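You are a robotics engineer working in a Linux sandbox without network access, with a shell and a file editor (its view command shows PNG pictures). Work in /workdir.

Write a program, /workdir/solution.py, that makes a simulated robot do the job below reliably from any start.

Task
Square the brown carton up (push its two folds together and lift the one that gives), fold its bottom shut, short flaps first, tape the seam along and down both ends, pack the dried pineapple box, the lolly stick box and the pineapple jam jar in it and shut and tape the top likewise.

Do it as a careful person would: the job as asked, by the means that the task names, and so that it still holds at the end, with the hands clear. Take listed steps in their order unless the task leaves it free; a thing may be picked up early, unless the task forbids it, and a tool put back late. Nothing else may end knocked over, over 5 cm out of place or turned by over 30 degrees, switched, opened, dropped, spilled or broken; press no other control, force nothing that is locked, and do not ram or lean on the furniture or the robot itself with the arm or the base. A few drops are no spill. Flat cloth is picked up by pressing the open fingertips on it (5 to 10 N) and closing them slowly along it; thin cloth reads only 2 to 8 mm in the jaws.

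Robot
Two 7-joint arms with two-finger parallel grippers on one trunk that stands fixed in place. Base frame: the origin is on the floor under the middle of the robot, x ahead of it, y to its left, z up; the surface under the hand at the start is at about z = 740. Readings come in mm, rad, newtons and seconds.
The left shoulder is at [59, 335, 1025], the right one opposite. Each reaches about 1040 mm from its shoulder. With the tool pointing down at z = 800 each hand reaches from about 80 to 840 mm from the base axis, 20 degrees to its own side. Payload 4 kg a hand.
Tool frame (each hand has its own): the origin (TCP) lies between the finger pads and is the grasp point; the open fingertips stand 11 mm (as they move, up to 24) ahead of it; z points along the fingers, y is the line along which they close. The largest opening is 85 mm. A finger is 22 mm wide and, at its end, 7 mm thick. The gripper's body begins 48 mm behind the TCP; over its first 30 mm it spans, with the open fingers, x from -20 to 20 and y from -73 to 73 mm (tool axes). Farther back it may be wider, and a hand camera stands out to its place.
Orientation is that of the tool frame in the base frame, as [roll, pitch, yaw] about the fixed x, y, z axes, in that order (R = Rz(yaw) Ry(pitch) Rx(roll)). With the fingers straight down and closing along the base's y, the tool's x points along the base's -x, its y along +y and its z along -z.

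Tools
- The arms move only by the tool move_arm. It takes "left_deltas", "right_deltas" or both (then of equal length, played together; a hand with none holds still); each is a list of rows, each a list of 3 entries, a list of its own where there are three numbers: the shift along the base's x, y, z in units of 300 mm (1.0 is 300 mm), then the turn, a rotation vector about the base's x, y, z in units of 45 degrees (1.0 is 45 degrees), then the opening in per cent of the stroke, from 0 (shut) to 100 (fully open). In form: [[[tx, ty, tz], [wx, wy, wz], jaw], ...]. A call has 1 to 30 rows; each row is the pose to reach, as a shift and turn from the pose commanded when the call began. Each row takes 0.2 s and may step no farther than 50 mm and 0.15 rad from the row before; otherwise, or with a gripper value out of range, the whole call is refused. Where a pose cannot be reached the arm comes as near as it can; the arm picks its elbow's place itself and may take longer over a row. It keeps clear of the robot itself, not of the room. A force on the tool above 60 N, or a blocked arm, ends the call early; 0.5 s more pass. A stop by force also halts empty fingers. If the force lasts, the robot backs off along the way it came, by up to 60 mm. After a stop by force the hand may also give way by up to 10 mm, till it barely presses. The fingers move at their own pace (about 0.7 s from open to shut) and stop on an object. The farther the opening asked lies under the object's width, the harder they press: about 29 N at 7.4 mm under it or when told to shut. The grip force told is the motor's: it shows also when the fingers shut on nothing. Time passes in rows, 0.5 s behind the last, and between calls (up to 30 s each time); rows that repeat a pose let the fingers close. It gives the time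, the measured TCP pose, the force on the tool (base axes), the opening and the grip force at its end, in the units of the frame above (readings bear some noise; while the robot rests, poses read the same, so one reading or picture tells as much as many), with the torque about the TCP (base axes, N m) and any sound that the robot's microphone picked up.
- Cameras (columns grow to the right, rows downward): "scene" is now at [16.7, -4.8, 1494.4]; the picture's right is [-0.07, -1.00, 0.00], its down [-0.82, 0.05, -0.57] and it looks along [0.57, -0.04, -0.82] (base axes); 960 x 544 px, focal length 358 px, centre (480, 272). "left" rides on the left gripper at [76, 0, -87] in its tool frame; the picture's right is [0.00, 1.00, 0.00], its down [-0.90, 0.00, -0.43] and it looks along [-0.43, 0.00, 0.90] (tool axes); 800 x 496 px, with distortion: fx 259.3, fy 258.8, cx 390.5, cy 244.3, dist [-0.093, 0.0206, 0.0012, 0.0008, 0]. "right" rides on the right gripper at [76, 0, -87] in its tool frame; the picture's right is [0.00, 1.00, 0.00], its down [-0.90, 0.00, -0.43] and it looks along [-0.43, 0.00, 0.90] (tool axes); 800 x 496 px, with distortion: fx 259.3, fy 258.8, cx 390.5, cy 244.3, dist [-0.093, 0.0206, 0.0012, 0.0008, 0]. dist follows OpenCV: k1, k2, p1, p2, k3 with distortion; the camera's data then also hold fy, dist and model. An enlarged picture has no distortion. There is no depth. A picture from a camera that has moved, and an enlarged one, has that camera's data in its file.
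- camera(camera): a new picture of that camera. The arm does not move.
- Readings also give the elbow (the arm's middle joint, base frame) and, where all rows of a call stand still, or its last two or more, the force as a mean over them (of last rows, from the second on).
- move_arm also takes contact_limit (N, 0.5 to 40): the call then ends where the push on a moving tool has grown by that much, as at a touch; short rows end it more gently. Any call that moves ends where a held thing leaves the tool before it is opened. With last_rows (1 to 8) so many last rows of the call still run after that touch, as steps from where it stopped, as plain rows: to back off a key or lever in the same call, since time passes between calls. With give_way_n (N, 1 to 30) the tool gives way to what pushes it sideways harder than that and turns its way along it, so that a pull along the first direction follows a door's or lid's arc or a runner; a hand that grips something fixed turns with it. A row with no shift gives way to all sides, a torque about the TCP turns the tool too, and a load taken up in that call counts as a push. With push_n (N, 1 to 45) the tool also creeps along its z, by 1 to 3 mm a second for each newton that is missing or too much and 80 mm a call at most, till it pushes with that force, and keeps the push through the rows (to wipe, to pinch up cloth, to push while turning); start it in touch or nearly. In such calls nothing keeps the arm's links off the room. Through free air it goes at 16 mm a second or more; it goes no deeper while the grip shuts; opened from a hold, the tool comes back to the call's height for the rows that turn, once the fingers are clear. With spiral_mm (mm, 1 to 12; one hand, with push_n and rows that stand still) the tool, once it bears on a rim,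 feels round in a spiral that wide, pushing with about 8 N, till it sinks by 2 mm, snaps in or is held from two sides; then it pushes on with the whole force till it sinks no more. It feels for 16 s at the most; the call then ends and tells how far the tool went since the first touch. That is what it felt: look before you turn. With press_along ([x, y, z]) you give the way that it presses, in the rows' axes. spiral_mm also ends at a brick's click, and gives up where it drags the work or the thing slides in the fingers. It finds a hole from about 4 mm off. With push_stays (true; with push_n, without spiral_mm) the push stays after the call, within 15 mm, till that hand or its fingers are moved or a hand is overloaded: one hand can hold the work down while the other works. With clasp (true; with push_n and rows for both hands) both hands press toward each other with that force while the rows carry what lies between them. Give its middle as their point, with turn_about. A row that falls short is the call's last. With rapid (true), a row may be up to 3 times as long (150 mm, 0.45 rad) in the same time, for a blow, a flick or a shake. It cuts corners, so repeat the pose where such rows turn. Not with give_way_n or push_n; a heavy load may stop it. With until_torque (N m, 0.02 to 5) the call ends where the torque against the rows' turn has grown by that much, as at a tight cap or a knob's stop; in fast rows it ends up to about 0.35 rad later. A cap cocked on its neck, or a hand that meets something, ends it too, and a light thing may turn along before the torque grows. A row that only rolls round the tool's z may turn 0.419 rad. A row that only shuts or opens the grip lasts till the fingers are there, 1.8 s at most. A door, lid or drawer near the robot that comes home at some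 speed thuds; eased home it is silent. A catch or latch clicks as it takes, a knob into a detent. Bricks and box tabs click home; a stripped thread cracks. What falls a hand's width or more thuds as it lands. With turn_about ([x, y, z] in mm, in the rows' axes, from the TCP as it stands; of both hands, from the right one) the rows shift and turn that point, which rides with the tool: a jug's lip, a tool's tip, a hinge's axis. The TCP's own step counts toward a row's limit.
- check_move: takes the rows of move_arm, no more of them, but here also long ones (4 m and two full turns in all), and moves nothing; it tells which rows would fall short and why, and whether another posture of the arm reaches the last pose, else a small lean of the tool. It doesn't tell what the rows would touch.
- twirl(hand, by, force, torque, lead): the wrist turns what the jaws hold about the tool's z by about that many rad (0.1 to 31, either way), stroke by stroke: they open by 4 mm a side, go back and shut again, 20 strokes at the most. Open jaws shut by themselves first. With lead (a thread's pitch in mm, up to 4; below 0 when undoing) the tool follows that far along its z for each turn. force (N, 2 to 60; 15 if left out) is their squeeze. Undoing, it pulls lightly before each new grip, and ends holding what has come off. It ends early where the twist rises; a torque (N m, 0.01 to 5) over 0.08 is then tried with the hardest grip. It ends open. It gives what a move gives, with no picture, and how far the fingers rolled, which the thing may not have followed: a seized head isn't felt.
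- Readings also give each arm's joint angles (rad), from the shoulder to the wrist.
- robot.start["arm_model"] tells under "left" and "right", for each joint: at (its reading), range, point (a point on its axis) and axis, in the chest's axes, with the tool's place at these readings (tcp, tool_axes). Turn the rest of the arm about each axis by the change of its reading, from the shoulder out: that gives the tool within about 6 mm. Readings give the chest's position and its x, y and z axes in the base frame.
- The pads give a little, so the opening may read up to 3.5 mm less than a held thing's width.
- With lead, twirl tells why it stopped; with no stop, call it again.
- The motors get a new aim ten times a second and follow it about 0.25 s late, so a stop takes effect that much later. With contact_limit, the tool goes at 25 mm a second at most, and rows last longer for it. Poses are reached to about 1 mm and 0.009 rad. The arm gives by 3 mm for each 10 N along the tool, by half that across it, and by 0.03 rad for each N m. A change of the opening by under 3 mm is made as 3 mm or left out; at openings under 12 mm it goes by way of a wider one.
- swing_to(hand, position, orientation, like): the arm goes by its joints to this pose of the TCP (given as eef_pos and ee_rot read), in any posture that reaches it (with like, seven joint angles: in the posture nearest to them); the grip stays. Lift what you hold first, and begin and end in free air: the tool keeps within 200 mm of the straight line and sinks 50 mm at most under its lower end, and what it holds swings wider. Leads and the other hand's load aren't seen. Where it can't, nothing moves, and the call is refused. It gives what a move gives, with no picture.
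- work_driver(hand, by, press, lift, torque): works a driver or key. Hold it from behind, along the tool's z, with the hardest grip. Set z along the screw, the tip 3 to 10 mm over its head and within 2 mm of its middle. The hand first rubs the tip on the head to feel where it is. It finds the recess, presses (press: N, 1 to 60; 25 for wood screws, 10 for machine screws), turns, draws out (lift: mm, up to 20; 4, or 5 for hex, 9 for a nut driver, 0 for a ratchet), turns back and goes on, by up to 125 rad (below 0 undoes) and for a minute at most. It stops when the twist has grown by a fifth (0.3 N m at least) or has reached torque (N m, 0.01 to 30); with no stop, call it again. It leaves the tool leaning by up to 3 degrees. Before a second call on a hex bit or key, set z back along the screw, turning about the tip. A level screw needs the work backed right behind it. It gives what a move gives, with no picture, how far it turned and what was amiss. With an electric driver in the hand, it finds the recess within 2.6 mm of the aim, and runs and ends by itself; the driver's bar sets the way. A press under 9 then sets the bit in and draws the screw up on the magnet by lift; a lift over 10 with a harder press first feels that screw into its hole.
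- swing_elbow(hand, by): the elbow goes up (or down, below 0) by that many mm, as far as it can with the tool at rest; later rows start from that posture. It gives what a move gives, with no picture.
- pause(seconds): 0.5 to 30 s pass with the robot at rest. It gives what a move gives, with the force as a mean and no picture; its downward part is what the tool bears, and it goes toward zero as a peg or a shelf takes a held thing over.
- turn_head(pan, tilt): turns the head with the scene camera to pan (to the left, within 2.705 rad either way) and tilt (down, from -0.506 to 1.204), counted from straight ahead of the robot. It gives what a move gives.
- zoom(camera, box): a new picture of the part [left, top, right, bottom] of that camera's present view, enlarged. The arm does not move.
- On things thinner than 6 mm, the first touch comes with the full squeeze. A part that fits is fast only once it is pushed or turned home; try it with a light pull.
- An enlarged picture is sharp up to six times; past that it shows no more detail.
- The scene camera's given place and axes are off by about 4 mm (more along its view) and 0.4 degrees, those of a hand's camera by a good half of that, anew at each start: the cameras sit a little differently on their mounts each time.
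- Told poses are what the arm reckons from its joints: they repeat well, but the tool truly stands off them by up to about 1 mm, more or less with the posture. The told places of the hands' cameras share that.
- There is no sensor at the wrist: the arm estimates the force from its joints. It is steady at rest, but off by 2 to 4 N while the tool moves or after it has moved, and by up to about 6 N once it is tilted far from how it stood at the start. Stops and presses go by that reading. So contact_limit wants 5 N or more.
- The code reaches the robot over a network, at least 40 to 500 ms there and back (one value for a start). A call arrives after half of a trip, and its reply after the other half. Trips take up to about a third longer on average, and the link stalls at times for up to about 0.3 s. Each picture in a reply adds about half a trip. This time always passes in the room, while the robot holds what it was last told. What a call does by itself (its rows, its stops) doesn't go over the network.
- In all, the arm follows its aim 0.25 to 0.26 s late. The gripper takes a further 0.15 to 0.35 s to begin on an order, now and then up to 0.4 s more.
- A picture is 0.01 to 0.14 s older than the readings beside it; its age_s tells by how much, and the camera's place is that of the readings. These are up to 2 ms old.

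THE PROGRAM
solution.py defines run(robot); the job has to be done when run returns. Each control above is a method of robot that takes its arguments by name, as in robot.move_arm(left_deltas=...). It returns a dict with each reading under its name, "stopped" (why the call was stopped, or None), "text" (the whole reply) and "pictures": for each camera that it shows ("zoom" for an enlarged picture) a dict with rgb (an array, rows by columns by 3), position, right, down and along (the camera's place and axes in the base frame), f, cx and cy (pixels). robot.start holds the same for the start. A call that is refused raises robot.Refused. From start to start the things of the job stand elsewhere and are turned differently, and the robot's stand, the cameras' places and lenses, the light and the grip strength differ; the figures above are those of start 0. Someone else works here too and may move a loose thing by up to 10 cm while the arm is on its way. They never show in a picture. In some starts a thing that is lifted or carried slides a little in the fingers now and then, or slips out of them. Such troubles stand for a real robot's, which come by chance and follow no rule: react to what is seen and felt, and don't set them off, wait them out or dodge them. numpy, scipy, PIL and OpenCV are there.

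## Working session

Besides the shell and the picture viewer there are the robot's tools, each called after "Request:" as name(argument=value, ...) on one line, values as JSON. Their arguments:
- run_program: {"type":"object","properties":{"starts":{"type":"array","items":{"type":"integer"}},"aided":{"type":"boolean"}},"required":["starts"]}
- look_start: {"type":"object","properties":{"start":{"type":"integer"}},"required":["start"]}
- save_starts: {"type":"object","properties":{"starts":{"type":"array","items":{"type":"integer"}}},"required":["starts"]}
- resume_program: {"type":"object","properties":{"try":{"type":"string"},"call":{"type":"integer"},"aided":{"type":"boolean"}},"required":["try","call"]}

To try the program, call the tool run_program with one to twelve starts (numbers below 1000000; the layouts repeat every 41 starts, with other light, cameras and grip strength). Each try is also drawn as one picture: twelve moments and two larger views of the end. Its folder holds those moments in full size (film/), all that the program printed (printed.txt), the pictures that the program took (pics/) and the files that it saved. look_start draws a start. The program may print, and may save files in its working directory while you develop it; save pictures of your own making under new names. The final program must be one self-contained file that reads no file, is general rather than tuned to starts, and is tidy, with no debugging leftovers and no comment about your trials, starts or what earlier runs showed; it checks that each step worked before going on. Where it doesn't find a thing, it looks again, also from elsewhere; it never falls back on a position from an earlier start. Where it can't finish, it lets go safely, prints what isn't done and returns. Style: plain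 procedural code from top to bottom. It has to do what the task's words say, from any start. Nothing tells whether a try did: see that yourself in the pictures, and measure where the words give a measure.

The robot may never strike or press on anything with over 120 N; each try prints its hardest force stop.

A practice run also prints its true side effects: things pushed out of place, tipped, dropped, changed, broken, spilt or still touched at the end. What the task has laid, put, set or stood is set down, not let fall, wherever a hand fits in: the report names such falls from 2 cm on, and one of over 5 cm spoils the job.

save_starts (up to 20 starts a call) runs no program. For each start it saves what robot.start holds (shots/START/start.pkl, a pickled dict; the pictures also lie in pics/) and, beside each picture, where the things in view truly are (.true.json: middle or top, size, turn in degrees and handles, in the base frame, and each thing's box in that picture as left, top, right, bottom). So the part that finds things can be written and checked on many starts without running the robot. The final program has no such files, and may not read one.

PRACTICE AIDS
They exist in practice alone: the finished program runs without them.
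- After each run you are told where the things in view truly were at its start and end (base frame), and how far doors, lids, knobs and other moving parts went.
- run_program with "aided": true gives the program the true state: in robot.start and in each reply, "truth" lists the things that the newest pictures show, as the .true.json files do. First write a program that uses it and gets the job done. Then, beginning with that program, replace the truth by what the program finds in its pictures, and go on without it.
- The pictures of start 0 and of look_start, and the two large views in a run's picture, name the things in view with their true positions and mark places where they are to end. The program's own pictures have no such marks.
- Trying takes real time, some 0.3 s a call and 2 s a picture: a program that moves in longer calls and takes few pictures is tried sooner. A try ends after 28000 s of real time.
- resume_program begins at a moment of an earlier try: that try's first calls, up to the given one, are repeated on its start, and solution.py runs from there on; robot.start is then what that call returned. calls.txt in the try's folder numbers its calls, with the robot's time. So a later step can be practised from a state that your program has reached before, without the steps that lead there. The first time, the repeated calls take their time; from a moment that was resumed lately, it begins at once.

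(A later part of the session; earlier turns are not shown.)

```bash
cd /workdir && wc -l src/*.py && for s in 175 177 157 138; do echo "== $s"; grep -E "DROP|SPOT|PACKED|!!" runs/065_start$s/log.txt | cut -c1-200 | head -50; done
```

```text
  287 src/a_base.py
  453 src/b_see.py
  731 src/c_job.py
 1471 total
== 175
228 DROP 2 0.55 [479.3 -78.7 982.3] dri[453 100 770]y-120t171 lol[499 258 759]y-160t0 pin[555 102 774]y-160t0
!! 228 While trying to pack the dried pineapple box: dropped on purpose
247 SPOT [455.7 101.  764.5] -120 5 true [453 100 770]y-120t171 lol[499 258 759]y-160t0 pin[555 102 774]y-160t0
258 DROP 3 0.1 [ 433.7 -193.5  953. ] dri[ 428 -182  767]y-69t180 lol[499 258 759]y-160t0 pin[555 102 774]y-160t0
!! 258 While trying to pack the dried pineapple box: dropped on purpose
277 SPOT [ 430.1 -182.4  774.6] -68 1 true [428 -182  767]y-69t180 lol[499 258 759]y-160t0 pin[555 102 774]y-160t0
288 DROP 3 0.4 [ 427.3 -198.1  899.2] dri[ 432 -180  767]y-94t180 lol[499 258 759]y-160t0 pin[555 102 774]y-160t0
!! 288 While trying to pack the dried pineapple box: dropped on purpose
307 SPOT [ 434.2 -180.4  774.8] -93 2 true [432 -180  767]y-94t180 lol[499 258 759]y-160t0 pin[555 102 774]y-160t0
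PACKED dried pineapple box dri[ 429 -167  767]y-88t180 lol[499 258 759]y-160t0 pin[555 102 774]y-160t0
333 DROP 2 0.5 [473.  -41.6 973.5] dri[ 429 -167  767]y-88t180 lol[468   8 755]y110t0 pin[555 102 774]y-160t0
!! 333 While trying to pack the lolly stick box: dropped on purpose
352 SPOT [469.7   7.1 757.1] -70 0 true [468   8 755]y110t0 pin[555 102 774]y-160t0
!! 361 While trying to pack the lolly stick box: stopped in row 6 (left hand): the held thing left the tool
389 SPOT [472.5  -9.4 757.4] -73 1 true [471  -9 755]y108t0 pin[555 102 774]y-160t0
!! 399 While trying to pack the lolly stick box: the carton does not stay at its station
429 SPOT [501.4 260.2 760. ] 20 2 true [499 258 759]y-160t0 pin[555 102 774]y-160t0
436 DROP 3 0.2 [530.8 270.6 874. ] dri[ 429 -160  767]y-91t180 lol[502 257 759]y-161t0 pin[555 102 774]y-160t0
!! 436 While trying to pack the lolly stick box: dropped on purpose
455 SPOT [503.8 258.9 759.2] 19 1 true [502 257 759]y-161t0 pin[555 102 774]y-160t0
466 DROP 3 0.1 [ 429.5 -192.8  949.2] dri[ 429 -161  768]y-91t176 lol[ 432 -204  800]y88t4 pin[555 102 774]y-160t0
!! 466 While trying to pack the lolly stick box: dropped on purpose
485 SPOT [ 434.1 -203.1  800.8] -92 3 true [432 -204  800]y88t4 pin[555 102 774]y-160t0
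PACKED lolly stick box dri[ 429 -160  767]y-90t180 lol[ 428 -157  802]y90t0 pin[555 102 774]y-160t0
508 DROP 1 0.4 [555.  110.7 929.4] dri[ 429 -160  767]y-90t180 lol[ 428 -157  802]y90t0 pin[614 134 770]y116t98
!! 508 While trying to pack the pineapple jam jar: dropped on purpose
527 SPOT [637.8 146.  761.5] 27 90 true [614 134 770]y116t98
541 DROP 2 0.3 [536.1 -37.3 989.4] dri[ 421 -174  767]y-93t180 lol[ 420 -174  802]y88t0 pin[518 -67 770]y140t0
!! 541 While trying to pack the pineapple jam jar: dropped on purpose
560 SPOT [520.  -66.7 770.3] 93 0 true [518 -67 770]y140t0
569 DROP 2 0.5 [ 432.5 -233.7  989.4] dri[ 420 -185  767]y-114t180 lol[ 363 -182  770]y82t90 pin[ 451 -278  773]y-39t98
!! 569 While trying to pack the pineapple jam jar: dropped on purpose
591 SPOT [ 436.9 -274.3  765.8] 164 90 true [451 -278  773]y-39t98
!! 591 The pineapple jam jar stays as it has slipped into the carton.
PACKED pineapple jam jar dri[ 420 -185  767]y-114t180 lol[ 363 -182  770]y82t90 pin[ 451 -278  773]y-39t98
!! 591 == end 591 1424.4 C[ 415.  -221.5  790. ] y86 t90 p88 bb90 fb90 lb90 rb90
== 177
239 DROP 2 0.55 [ 425.1 -184.5  982.3] dri[460 -59 770]y56t174 lol[331  69 759]y-109t0 pin[496  32 774]y-97t0
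!! 239 While trying to pack the dried pineapple box: dropped on purpose
258 SPOT [463.1 -57.4 767.4] -124 6 true [460 -59 770]y56t174 lol[331  69 759]y-109t0 pin[496  32 774]y-97t0
!! 268 While trying to pack the dried pineapple box: the carton does not stay at its station
298 SPOT [413.7  38.9 762.6] -108 1 true [413  37 764]y72t180 lol[331  69 759]y-109t0 pin[496  32 774]y-97t0
307 DROP 3 0.1 [412.1 -77.  982.3] dri[402 -63 769]y102t172 lol[331  69 759]y-109t0 pin[496  32 774]y-97t0
!! 307 While trying to pack the dried pineapple box: dropped on purpose
326 SPOT [403.3 -63.2 766.9] -78 7 true [402 -63 769]y102t172 lol[331  69 759]y-109t0 pin[496  32 774]y-97t0
!! 336 While trying to pack the dried pineapple box: the carton does not stay at its station
366 SPOT [413.6  40.4 762.6] -107 1 true [413  39 764]y73t180 lol[331  69 759]y-109t0 pin[496  32 774]y-97t0
375 DROP 3 0.4 [ 418.5 -141.   982.3] dri[431 -89 768]y83t173 lol[331  69 759]y-109t0 pin[496  32 774]y-97t0
!! 375 While trying to pack the dried pineapple box: dropped on purpose
394 SPOT [433.2 -88.8 765.1] -97 7 true [431 -89 768]y83t173 lol[331  69 759]y-109t0 pin[496  32 774]y-97t0
!! 404 While trying to pack the dried pineapple box: the carton does not stay at its station
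435 SPOT [415.7  43.7 762. ] -108 0 true [414  42 764]y72t180 lol[331  69 759]y-109t0 pin[496  32 774]y-97t0
PACKED dried pineapple box dri[ 428 -220  767]y90t180 lol[331  69 759]y-109t0 pin[496  32 774]y-97t0
461 DROP 2 0.5 [ 398.2 -167.4  973.5] dri[ 428 -220  767]y90t180 lol[434 -34 764]y34t175 pin[497  33 774]y-97t0
!! 461 While trying to pack the lolly stick box: dropped on purpose
480 SPOT [436.7 -32.7 763.7] 34 4 true [434 -34 764]y34t175 pin[497  33 774]y-97t0
491 DROP 3 0.2 [ 428.4 -250.5  934.6] dri[ 432 -227  767]y92t177 lol[ 437 -228  802]y-94t177 pin[497  33 774]y-97t0
!! 491 While trying to pack the lolly stick box: dropped on purpose
510 SPOT [ 440.1 -226.2  800.9] -94 3 true [437 -228  802]y-94t177 pin[497  33 774]y-97t0
521 DROP 3 0.1 [ 428.2 -250.6  949.2] dri[ 431 -227  767]y98t178 lol[ 449 -228  802]y-78t178 pin[497  33 774]y-97t0
!! 521 While trying to pack the lolly stick box: dropped on purpose
540 SPOT [ 452.9 -226.4  799.8] -78 0 true [449 -228  802]y-78t178 pin[497  33 774]y-97t0
PACKED lolly stick box dri[ 430 -226  767]y94t180 lol[ 426 -218  802]y-89t180 pin[497  33 774]y-97t0
563 DROP 1 0.4 [496.9  41.9 929.4] dri[ 430 -226  767]y94t180 lol[ 426 -218  802]y-89t180 pin[632 105 766]y-8t98
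!! 563 While trying to pack the pineapple jam jar: dropped on purpose
582 SPOT [628.6  84.8 760. ] 77 90 true [632 105 766]y-8t98
593 DROP 2 0.3 [542.5 -77.6 989.4] dri[ 430 -226  767]y94t180 lol[ 426 -218  802]y-89t180 pin[556  -2 770]y4t0
!! 593 While trying to pack the pineapple jam jar: dropped on purpose
612 SPOT [559.5  -1.4 770. ] 98 0 true [556  -2 770]y4t0
621 DROP 2 0.5 [ 465.5 -223.9  989.4] dri[ 433 -229  767]y93t180 lol[ 430 -221  802]y-90t180 pin[ 485 -203  777]y-8t0
!! 621 While trying to pack the pineapple jam jar: dropped on purpose
643 SPOT [ 487.5 -201.7  777.2] 88 0 true [485 -203  777]y-8t0
!! 643 The pineapple jam jar stays as it has slipped into the carton.
PACKED pineapple jam jar dri[ 433 -229  767]y93t180 lol[ 430 -221  802]y-90t180 pin[ 485 -203  777]y-8t0
!! 643 == end 643 1380.3 C[ 429. -261.  790.] y87 t90 p88 bb90 fb90 lb90 rb90
== 157
247 DROP 2 0.55 [ 468.5 -150.7  982.3] dri[528 -94 766]y-157t90 lol[460 140 759]y-152t0 pin[536  -6 774]y-152t0
!! 247 While trying to pack the dried pineapple box: dropped on purpose
266 SPOT [528.5 -95.  760. ] 25 4 true [528 -94 766]y-157t90 lol[460 140 759]y-152t0 pin[536  -6 774]y-152t0
278 DROP 3 0.1 [ 430.8 -248.7  953. ] dri[ 422 -240  773]y102t90 lol[460 140 759]y-152t0 pin[536  -6 774]y-152t0
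!! 278 While trying to pack the dried pineapple box: dropped on purpose
297 SPOT [ 750.  -405.8  760.4] -97 2 true [422 -240  773]y102t90 lol[460 140 759]y-152t0 pin[536  -6 774]y-152t0
!! 298 While trying to pack the dried pineapple box: out of reach
316 SPOT [ 751.8 -405.9  760. ] -98 2 true [422 -240  773]y102t90 lol[460 140 759]y-152t0 pin[536  -6 774]y-152t0
!! 317 While trying to pack the dried pineapple box: out of reach
335 SPOT [ 420.5 -238.6  774.4] -77 4 true [422 -240  773]y102t90 lol[460 140 759]y-152t0 pin[536  -6 774]y-152t0
347 DROP 3 0.4 [ 427.7 -251.   899.2] dri[ 426 -235  773]y109t90 lol[460 140 759]y-152t0 pin[536  -6 774]y-152t0
!! 347 While trying to pack the dried pineapple box: dropped on purpose
366 SPOT [ 425.4 -233.5  774.9] -67 3 true [426 -235  773]y109t90 lol[460 140 759]y-152t0 pin[536  -6 774]y-152t0
PACKED dried pineapple box dri[ 427 -222  773]y93t90 lol[460 140 759]y-152t0 pin[536  -6 774]y-152t0
393 DROP 2 0.5 [ 456.8 -123.5  973.5] dri[ 427 -224  773]y92t90 lol[431 -85 755]y125t0 pin[536  -6 774]y-152t0
!! 393 While trying to pack the lolly stick box: dropped on purpose
412 SPOT [432.6 -86.1 759.1] -55 3 true [431 -85 755]y125t0 pin[536  -6 774]y-152t0
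!! 422 While trying to pack the lolly stick box: the carton does not stay at its station
452 SPOT [457.3 143.4 762.5] 27 0 true [458 140 759]y-153t0 pin[536  -6 774]y-152t0
461 DROP 3 0.2 [475.3  17.4 973.5] dri[ 429 -215  773]y92t90 lol[472  52 763]y170t3 pin[536  -6 774]y-153t0
!! 461 While trying to pack the lolly stick box: dropped on purpose
480 SPOT [472.2  55.5 765.8] -10 0 true [472  52 763]y170t3 pin[536  -6 774]y-153t0
491 DROP 3 0.1 [ 430.2 -247.5  949.2] dri[ 430 -222  773]y81t91 lol[ 435 -249  812]y55t3 pin[536  -6 774]y-153t0
!! 491 While trying to pack the lolly stick box: dropped on purpose
510 SPOT [ 436.7 -249.   810.8] -126 1 true [435 -249  812]y55t3 pin[536  -6 774]y-153t0
!! 510 The lolly stick box stays as it has slipped into the carton.
PACKED lolly stick box dri[ 430 -222  773]y81t91 lol[ 435 -249  812]y55t3 pin[536  -6 774]y-153t0
521 DROP 1 0.4 [536.3   3.4 929.4] dri[ 430 -222  773]y81t91 lol[ 435 -249  812]y55t3 pin[457  75 770]y-117t98
!! 521 While trying to pack the pineapple jam jar: dropped on purpose
543 SPOT [433.9  81.5 770. ] 166 90 true [457  75 770]y-117t98
557 DROP 2 0.3 [441.5 -92.5 989.4] dri[ 431 -234  773]y80t91 lol[ 434 -263  812]y54t4 pin[ 411 -113  766]y-71t98
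!! 557 While trying to pack the pineapple jam jar: dropped on purpose
579 SPOT [ 398.8 -115.9  770. ] 76 0 true [411 -113  766]y-71t98
!! 581 While trying to pack the pineapple jam jar: the fingers met something on their way down to the pineapple jam jar
602 SPOT [ 390.6 -118.8  760. ] 16 90 true [411 -115  765]y-70t98
!! 614 While trying to pack the pineapple jam jar: the carton does not stay at its station
644 SPOT [541.4 -33.9 763.4] 96 90 true [538 -11 769]y12t98
653 DROP 2 0.5 [538.1  -1.  931.9] dri[ 431 -221  773]y81t91 lol[ 435 -250  812]y55t4 pin[539  37 770]y23t98
!! 653 While trying to pack the pineapple jam jar: dropped on purpose
675 SPOT [544.8  15.7 761.5] 99 90 true [539  37 770]y23t98
688 DROP 3 0.6 [ 429.7 -313.4  872. ] dri[ 431 -224  773]y76t91 lol[ 430 -262  812]y45t4 pin[ 471 -334  773]y87t98
!! 688 While trying to pack the pineapple jam jar: dropped on purpose
710 SPOT [ 449.4 -334.1  766.9] 10 90 true [471 -334  773]y87t98
!! 710 The pineapple jam jar stays as it has slipped into the carton.
PACKED pineapple jam jar dri[ 431 -224  773]y76t91 lol[ 430 -262  812]y45t4 pin[ 471 -334  773]y87t98
!! 710 == end 710 1601.7 C[ 428. -261.  790.] y88 t90 p88 bb90 fb90 lb90 rb90
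== 138
252 DROP 2 0.55 [447.7 -97.6 982.3] dri[495 -26 800]y31t90 lol[410 186 759]y-99t0 pin[573 160 774]y-99t0
!! 252 While trying to pack the dried pineapple box: dropped on purpose
271 SPOT [484.7 -26.6 760. ] 9 9 true [495 -26 800]y31t90 lol[410 186 759]y-99t0 pin[573 160 774]y-99t0
!! 278 While trying to pack the dried pineapple box: the fingers met something on their way down to the dried pineapple box
305 SPOT [448.6  41.3 769.9] -55 5 true [449  41 766]y125t174 lol[410 186 759]y-99t0 pin[573 160 774]y-99t0
316 DROP 3 0.1 [ 429.9 -194.3  953. ] dri[ 425 -177  767]y96t177 lol[410 186 759]y-99t0 pin[573 160 774]y-99t0
!! 316 While trying to pack the dried pineapple box: dropped on purpose
335 SPOT [ 425.8 -176.1  769.7] -83 3 true [425 -177  767]y96t177 lol[410 186 759]y-99t0 pin[573 160 774]y-99t0
346 DROP 3 0.4 [ 430.4 -199.5  899.2] dri[ 425 -186  767]y91t180 lol[410 186 759]y-99t0 pin[573 160 774]y-99t0
!! 346 While trying to pack the dried pineapple box: dropped on purpose
365 SPOT [ 426.6 -185.8  773. ] -89 6 true [425 -186  767]y91t180 lol[410 186 759]y-99t0 pin[573 160 774]y-99t0
PACKED dried pineapple box dri[ 427 -170  767]y92t180 lol[410 186 759]y-99t0 pin[573 160 774]y-99t0
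391 DROP 2 0.5 [420.8 -91.1 973.5] dri[ 427 -174  767]y91t180 lol[408 -36 755]y-77t0 pin[573 160 774]y-99t0
!! 391 While trying to pack the lolly stick box: dropped on purpose
410 SPOT [409.3 -36.2 757.5] -77 1 true [408 -36 755]y-77t0 pin[573 160 774]y-99t0
!! 420 While trying to pack the lolly stick box: the carton does not stay at its station
450 SPOT [410.3 188.3 763.9] -99 1 true [410 187 759]y-99t0 pin[573 160 774]y-99t0
459 DROP 3 0.2 [414.4  25.9 973.5] dri[ 429 -157  767]y90t180 lol[423  49 761]y-51t6 pin[573 160 774]y-99t0
!! 459 While trying to pack the lolly stick box: dropped on purpose
478 SPOT [422.4  50.6 765.5] -51 4 true [423  49 761]y-51t6 pin[573 160 774]y-99t0
489 DROP 3 0.1 [ 429.  -193.3  949.2] dri[ 428 -158  768]y90t176 lol[ 426 -191  801]y-83t4 pin[573 160 774]y-99t0
!! 489 While trying to pack the lolly stick box: dropped on purpose
508 SPOT [ 427.4 -190.2  801.3] -80 5 true [426 -191  801]y-83t4 pin[573 160 774]y-99t0
PACKED lolly stick box dri[ 428 -156  767]y89t180 lol[ 430 -158  802]y-90t0 pin[573 160 774]y-99t0
531 DROP 1 0.4 [574.9 169.3 929.4] dri[ 428 -156  767]y89t180 lol[ 430 -158  802]y-90t0 pin[484 168 770]y-96t98
!! 531 While trying to pack the pineapple jam jar: dropped on purpose
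550 SPOT [463.3 172.3 768.2] -5 90 true [484 168 770]y-96t98
!! 556 While trying to pack the pineapple jam jar: stopped in row 5 (left hand): the held thing left the tool
575 SPOT [472.9 182.5 768.4] -3 90 true [494 181 770]y-94t98
584 DROP 2 0.3 [505.9 180.9 895.9] dri[ 428 -156  767]y89t180 lol[ 430 -158  802]y-90t0 pin[567 179 774]y-76t0
!! 584 While trying to pack the pineapple jam jar: dropped on purpose
603 SPOT [568.1 179.6 774.6] 100 0 true [567 179 774]y-76t0
612 DROP 2 0.5 [ 477.  -102.3  989.4] dri[ 428 -158  767]y89t180 lol[ 429 -159  802]y-90t0 pin[372  70 765]y-36t97
!! 612 While trying to pack the pineapple jam jar: dropped on purpose
634 SPOT [396.2  76.1 767.6] 13 90 true [372  70 765]y-36t97
650 DROP 3 0.6 [ 428.7 -260.7  872. ] dri[ 428 -161  767]y89t180 lol[ 429 -161  802]y-90t0 pin[ 427 -264  773]y60t98
!! 650 While trying to pack the pineapple jam jar: dropped on purpose
672 SPOT [ 428.6 -240.3  777.9] 77 90 true [427 -264  773]y60t98
!! 672 The pineapple jam jar stays as it has slipped into the carton.
PACKED pineapple jam jar dri[ 428 -161  767]y89t180 lol[ 429 -161  802]y-90t0 pin[ 427 -264  773]y60t98
!! 672 == end 672 1612.4 C[ 426. -206.  790.] y89 t90 p88 bb90 fb90 lb90 rb90
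```

```bash
cd /workdir && cat src/a_base.py
```

```text
"""Square up a flat carton, tape its bottom, pack three goods in it and tape its top.

Lengths are in mm and angles in degrees, in the base frame. A pose is a tuple
(position, axes, opening). The carton's own axes are ex (along its length, to the
robot's right) and ey (across it, away from the robot).
"""
import itertools
import math
import re

import cv2
import numpy as np
from scipy.optimize import minimize
from scipy.spatial.transform import Rotation

UP, AHEAD, RIGHT = np.array([[0., 0, 1], [1, 0, 0], [0, -1, 0]])
HANDS = {'left': -1, 'right': 1}
TABLE, CLEAR_HEIGHT = 740., 1040.
FULL_SQUEEZE = 7.4  # so far under a thing's width the fingers press with all their force
SHOULDERS = {hand: np.array([59., -335 * side, 0]) for hand, side in HANDS.items()}
HAND_LENGTH = 310.  # from the wrist to the TCP
REST_JOINTS = np.array([-.3, .2, 0, 1.45, 0, 1.49, 0])

# The carton: outer half sizes, the flaps' hinges from the middle of the walls, its card.
HALF_LONG, HALF_WIDE, HALF_HIGH = 113.5, 83.5, 50.
SHORT_HINGE, LONG_HINGE = (112., 44.), (82., 48.)
FLAP, CARD = 82., 3.5
FLOOR = TABLE + 2 * CARD + 1

# The tape gun, along its length (u), to its left (v) and up (w) as it lies on the table.
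GUN_HEIGHT, GUN_GRIP, GUN_NOSE = 29., np.array([-104., -16, 0]), 150.
GUN_HANG = 113.  # the angle from the tool's x to the gun's length while taping
ROLLER, ROLLER_RADIUS = np.array([142., -50, 0]), 12.

PINEAPPLE, LOLLY, JAR = 'dried pineapple box', 'lolly stick box', 'pineapple jam jar'
SIZES = {PINEAPPLE: (120, 52, 40), LOLLY: (125, 45, 30), JAR: (52, 52, 60)}
# Their middles in the carton, along it and over its floor: the boxes lie one on the other.
PLACES = {PINEAPPLE: (-38, 20), LOLLY: (-37, 55), JAR: (66, 30)}
# The steps of the search for each in x, y and yaw, and the likeness it has from close by.
SEARCH = {PINEAPPLE: ((25, 25, 20), .15), LOLLY: ((25, 25, 20), .15), JAR: ((15, 15), .75)}

# Colours: hue, how far the hue may differ, least saturation.
COLOURS = {'card': (31, 13, .22), 'orange': (29, 11, .48), 'red': (0, 14, .22),
           'gold': (51, 13, .2), 'blue': (216, 18, .25), 'teal': (184, 14, .2)}

state = {}


class Hitch(Exception):
    """A step went wrong; it can be tried again after a new look."""


def verify(done, doubt):
    """Have a step done again while it doesn't look done, twice at most; after that, go on and say so."""
    if done:
        return
    state['doubts'] += 1
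    if state['doubts'] <= 2:
        raise Hitch(doubt)
    print(f'Going on, though it looks as if {doubt}')


# ---------------------------------------------------------------- geometry

def sin(angle):
    return math.sin(math.radians(angle))


def cos(angle):
    return math.cos(math.radians(angle))


def unit(vector):
    return np.asarray(vector, float) / np.linalg.norm(vector)


def turn(axis, angle):
    return cv2.Rodrigues(unit(axis) * math.radians(angle))[0]


def heading(yaw):
    return np.array([cos(yaw), sin(yaw), 0])


def yaw_of(vector):
    return math.degrees(math.atan2(vector[1], vector[0]))


def wrap(angle, period=360):
    return (angle + period / 2) % period - period / 2


def level(point, height):
    return np.array([point[0], point[1], height], float)


def frame(z, x):
    """Axes with the given z and with x as near to the given one as can be."""
    z = unit(z)
    x = unit(x - z * (x @ z))
    return np.column_stack([x, np.cross(z, x), z])


def leaning(toward, angle):
    """The direction of the fingers of a hand that leans over toward a side."""
    return -toward * sin(angle) - UP * cos(angle)


def reaching(hand, spot):
    """The direction of the fingers at a spot on the table: as near to straight down as the arm's reach allows."""
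    way = level(SHOULDERS[hand] - spot, 0)
    distance = np.linalg.norm(way)
    return leaning(unit(way), math.degrees((distance - np.clip(distance, 270, 600)) / HAND_LENGTH))


def lead(opening):
    """How far the fingertips stand ahead of the TCP."""
    return math.sqrt(57 ** 2 - (opening / 2 - 5.8) ** 2) - 32.7


def tips_at(spot, z, x, opening, push):
    """The pose in which the fingertips, pushing along `push`, touch a spot."""
    axes = frame(z, x)
    side = np.clip(4 * push @ axes, -1, 1)
    corner = [11 * side[0], 0 if opening else 6.5 * side[1], lead(opening)]
    return spot - axes @ corner, axes, opening


def shifted(pose, shift):
    return (pose[0] + shift,) + tuple(pose[1:])


def opened(pose, opening):
    return pose[0], pose[1], opening


def carried(pose, old, new, rotation):
    """A pose that rides with a thing which turns about `old` and goes to `new`."""
    return new + rotation @ (pose[0] - old), rotation @ pose[1], pose[2]


# ---------------------------------------------------------------- motion

def reading(hand, name):
    return np.array(state['reply'][f'{hand}_{name}'], float)


def measured(hand):
    return reading(hand, 'eef_pos'), Rotation.from_euler('xyz', reading(hand, 'ee_rot')).as_matrix()


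def aim(hand):
    return state['aim'][hand]


def take_stock(hand):
    """Make the hand's measured pose its aim, as the robot does after a stop."""
    state['aim'][hand] = measured(hand) + (aim(hand)[2],)


def spread(ways, step, twist):
    """Cut the hands' ways into equally many rows of limited length and turn."""
    rows = {hand: [aim(hand)] for hand in ways}
    for k in range(max(map(len, ways.values()))):
        legs, count = {}, 1
        for hand, way in ways.items():
            start, end = rows[hand][-1], way[min(k, len(way) - 1)]
            shift, vector = end[0] - start[0], Rotation.from_matrix(end[1] @ start[1].T).as_rotvec()
            legs[hand] = start, shift, vector, end[2]
            count = max(count, math.ceil(np.linalg.norm(shift) / step),
                        math.ceil(math.degrees(np.linalg.norm(vector)) / twist))
        for hand, (start, shift, vector, opening) in legs.items():
            rows[hand] += [(start[0] + shift * t, Rotation.from_rotvec(vector * t).as_matrix() @ start[1], opening)
                           for t in np.arange(1, count + 1) / count]
    return {hand: rows[hand][1:] for hand in ways}


def move(left=None, right=None, step=40, twist=7.5, touch=None, holding=False, loose=False):
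    """Lead the hands through a pose or a list of poses each.

    With `touch` (N) the move ends at a contact, and True is returned. With `holding`,
    the loss of the held thing is a hitch. With `loose`, the end of an arm's reach is none.
    """
    ways = {hand: way if isinstance(way, list) else [way]
            for hand, way in (('left', left), ('right', right)) if way is not None}
    rows = spread(ways, step, twist)
    while all(rows.values()):
        order = {'contact_limit': touch} if touch else {}
        for hand in rows:
            position, axes, _ = aim(hand)
            order[hand + '_deltas'] = [
                [((p - position) / 300).tolist(),
                 (Rotation.from_matrix(a @ axes.T).as_rotvec() * 4 / math.pi).tolist(), opening / .85]
                for p, a, opening in rows[hand][:30]]
        reply = state['reply'] = state['robot'].move_arm(**order)
        state['rips'] += len(re.findall(r'\brip\b', reply['text']))
        trouble = reply['stopped'] or ('out of reach' if 'out of reach' in reply['text'] else '')
        row = re.search(r'row (\d+)', reply['stopped'] or reply['text']) if trouble else None
        done = int(row.group(1)) if row else 30
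        for hand in rows:
            state['aim'][hand] = rows[hand][:done][-1]
            rows[hand] = rows[hand][done:] or ([aim(hand)] if trouble else [])
        if not trouble:
            continue
        for hand in HANDS:
            take_stock(hand)
        if 'as much as was asked' in trouble:
            return True
        if loose and trouble == 'out of reach':
            return False
        if 'held thing' not in trouble or holding:
            raise Hitch(trouble.split(';')[0])
        rows = spread(rows, 45, 8)
    return False


def grip(hand, opening):
    """Set the fingers with the arm at rest, and tell how wide they end."""
    move(**{hand: opened(aim(hand), opening)})
    return float(reading(hand, 'opening'))


def wait(seconds):
    state['reply'] = state['robot'].pause(seconds=seconds)


def approach(step=40, holding=False, **poses):
    """Move through free air, and take out what offset earlier stops have left."""
    move(step=step, holding=holding, **poses)
    for hand in poses:
        goal = aim(hand)
        if np.linalg.norm(measured(hand)[0] - goal[0]) > 3.5:
            take_stock(hand)
            move(holding=holding, **{hand: goal})


def tool_pose(hand, joints):
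    """Where the tool is at these joint angles, by the arm's model."""
    model = state['arm_model'][hand]
    position, axes = np.array(model['tcp'], float), np.array(model['tool_axes'], float).T
    for k in reversed(range(7)):
        rotation = turn(model['axis'][k], math.degrees(joints[k] - model['at'][k]))
        position, axes = model['point'][k] + rotation @ (position - model['point'][k]), rotation @ axes
    chest = np.array(state['reply']['chest axes']).T
    return state['reply']['chest position'] + chest @ position, chest @ axes


def take_posture(hand, joints):
    """Bring the arm to a posture by its joints, in stages that keep the tool's way short."""
    start = reading(hand, 'joint angles')
    count = math.ceil(np.abs(joints - start).max() / .9)
    for t in np.arange(1, count + 1) / count:
        stage = start + (joints - start) * t
        position, axes = tool_pose(hand, stage)
        try:
            state['reply'] = state['robot'].swing_to(
                hand=hand, position=position.tolist(), like=stage.tolist(),
                orientation=Rotation.from_matrix(axes).as_euler('xyz').tolist())
        except state['robot'].Refused:
            continue
        take_stock(hand)
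    if np.abs(joints - reading(hand, 'joint angles')).max() > 1:
        raise Hitch(f'the {hand} arm did not come to its posture')


def withdraw(*hands):
    """Back the hands off whatever they touch, and raise them."""
    ways = {}
    for hand in hands:
        position, axes, opening = aim(hand)
        back = position + (UP - axes[:, 2]) * 22
        if position[2] < CLEAR_HEIGHT:
            ways[hand] = [(back, axes, opening), (level(back, CLEAR_HEIGHT + 30), axes, opening)]
    if ways:
        move(step=20, loose=True, **ways)


def rest(*hands):
    """Take raised hands aside, out of the head's view of the table, fingers down."""
    plain = {hand: tool_pose(hand, REST_JOINTS) + (aim(hand)[2],) for hand in hands
             if np.abs(reading(hand, 'joint angles') - REST_JOINTS)[4:].max() < 2}
    if plain:
        move(loose=True, **plain)
    for hand in hands:
        if np.abs(reading(hand, 'joint angles') - REST_JOINTS).max() > .35:
            take_posture(hand, REST_JOINTS)
        take_stock(hand)
```

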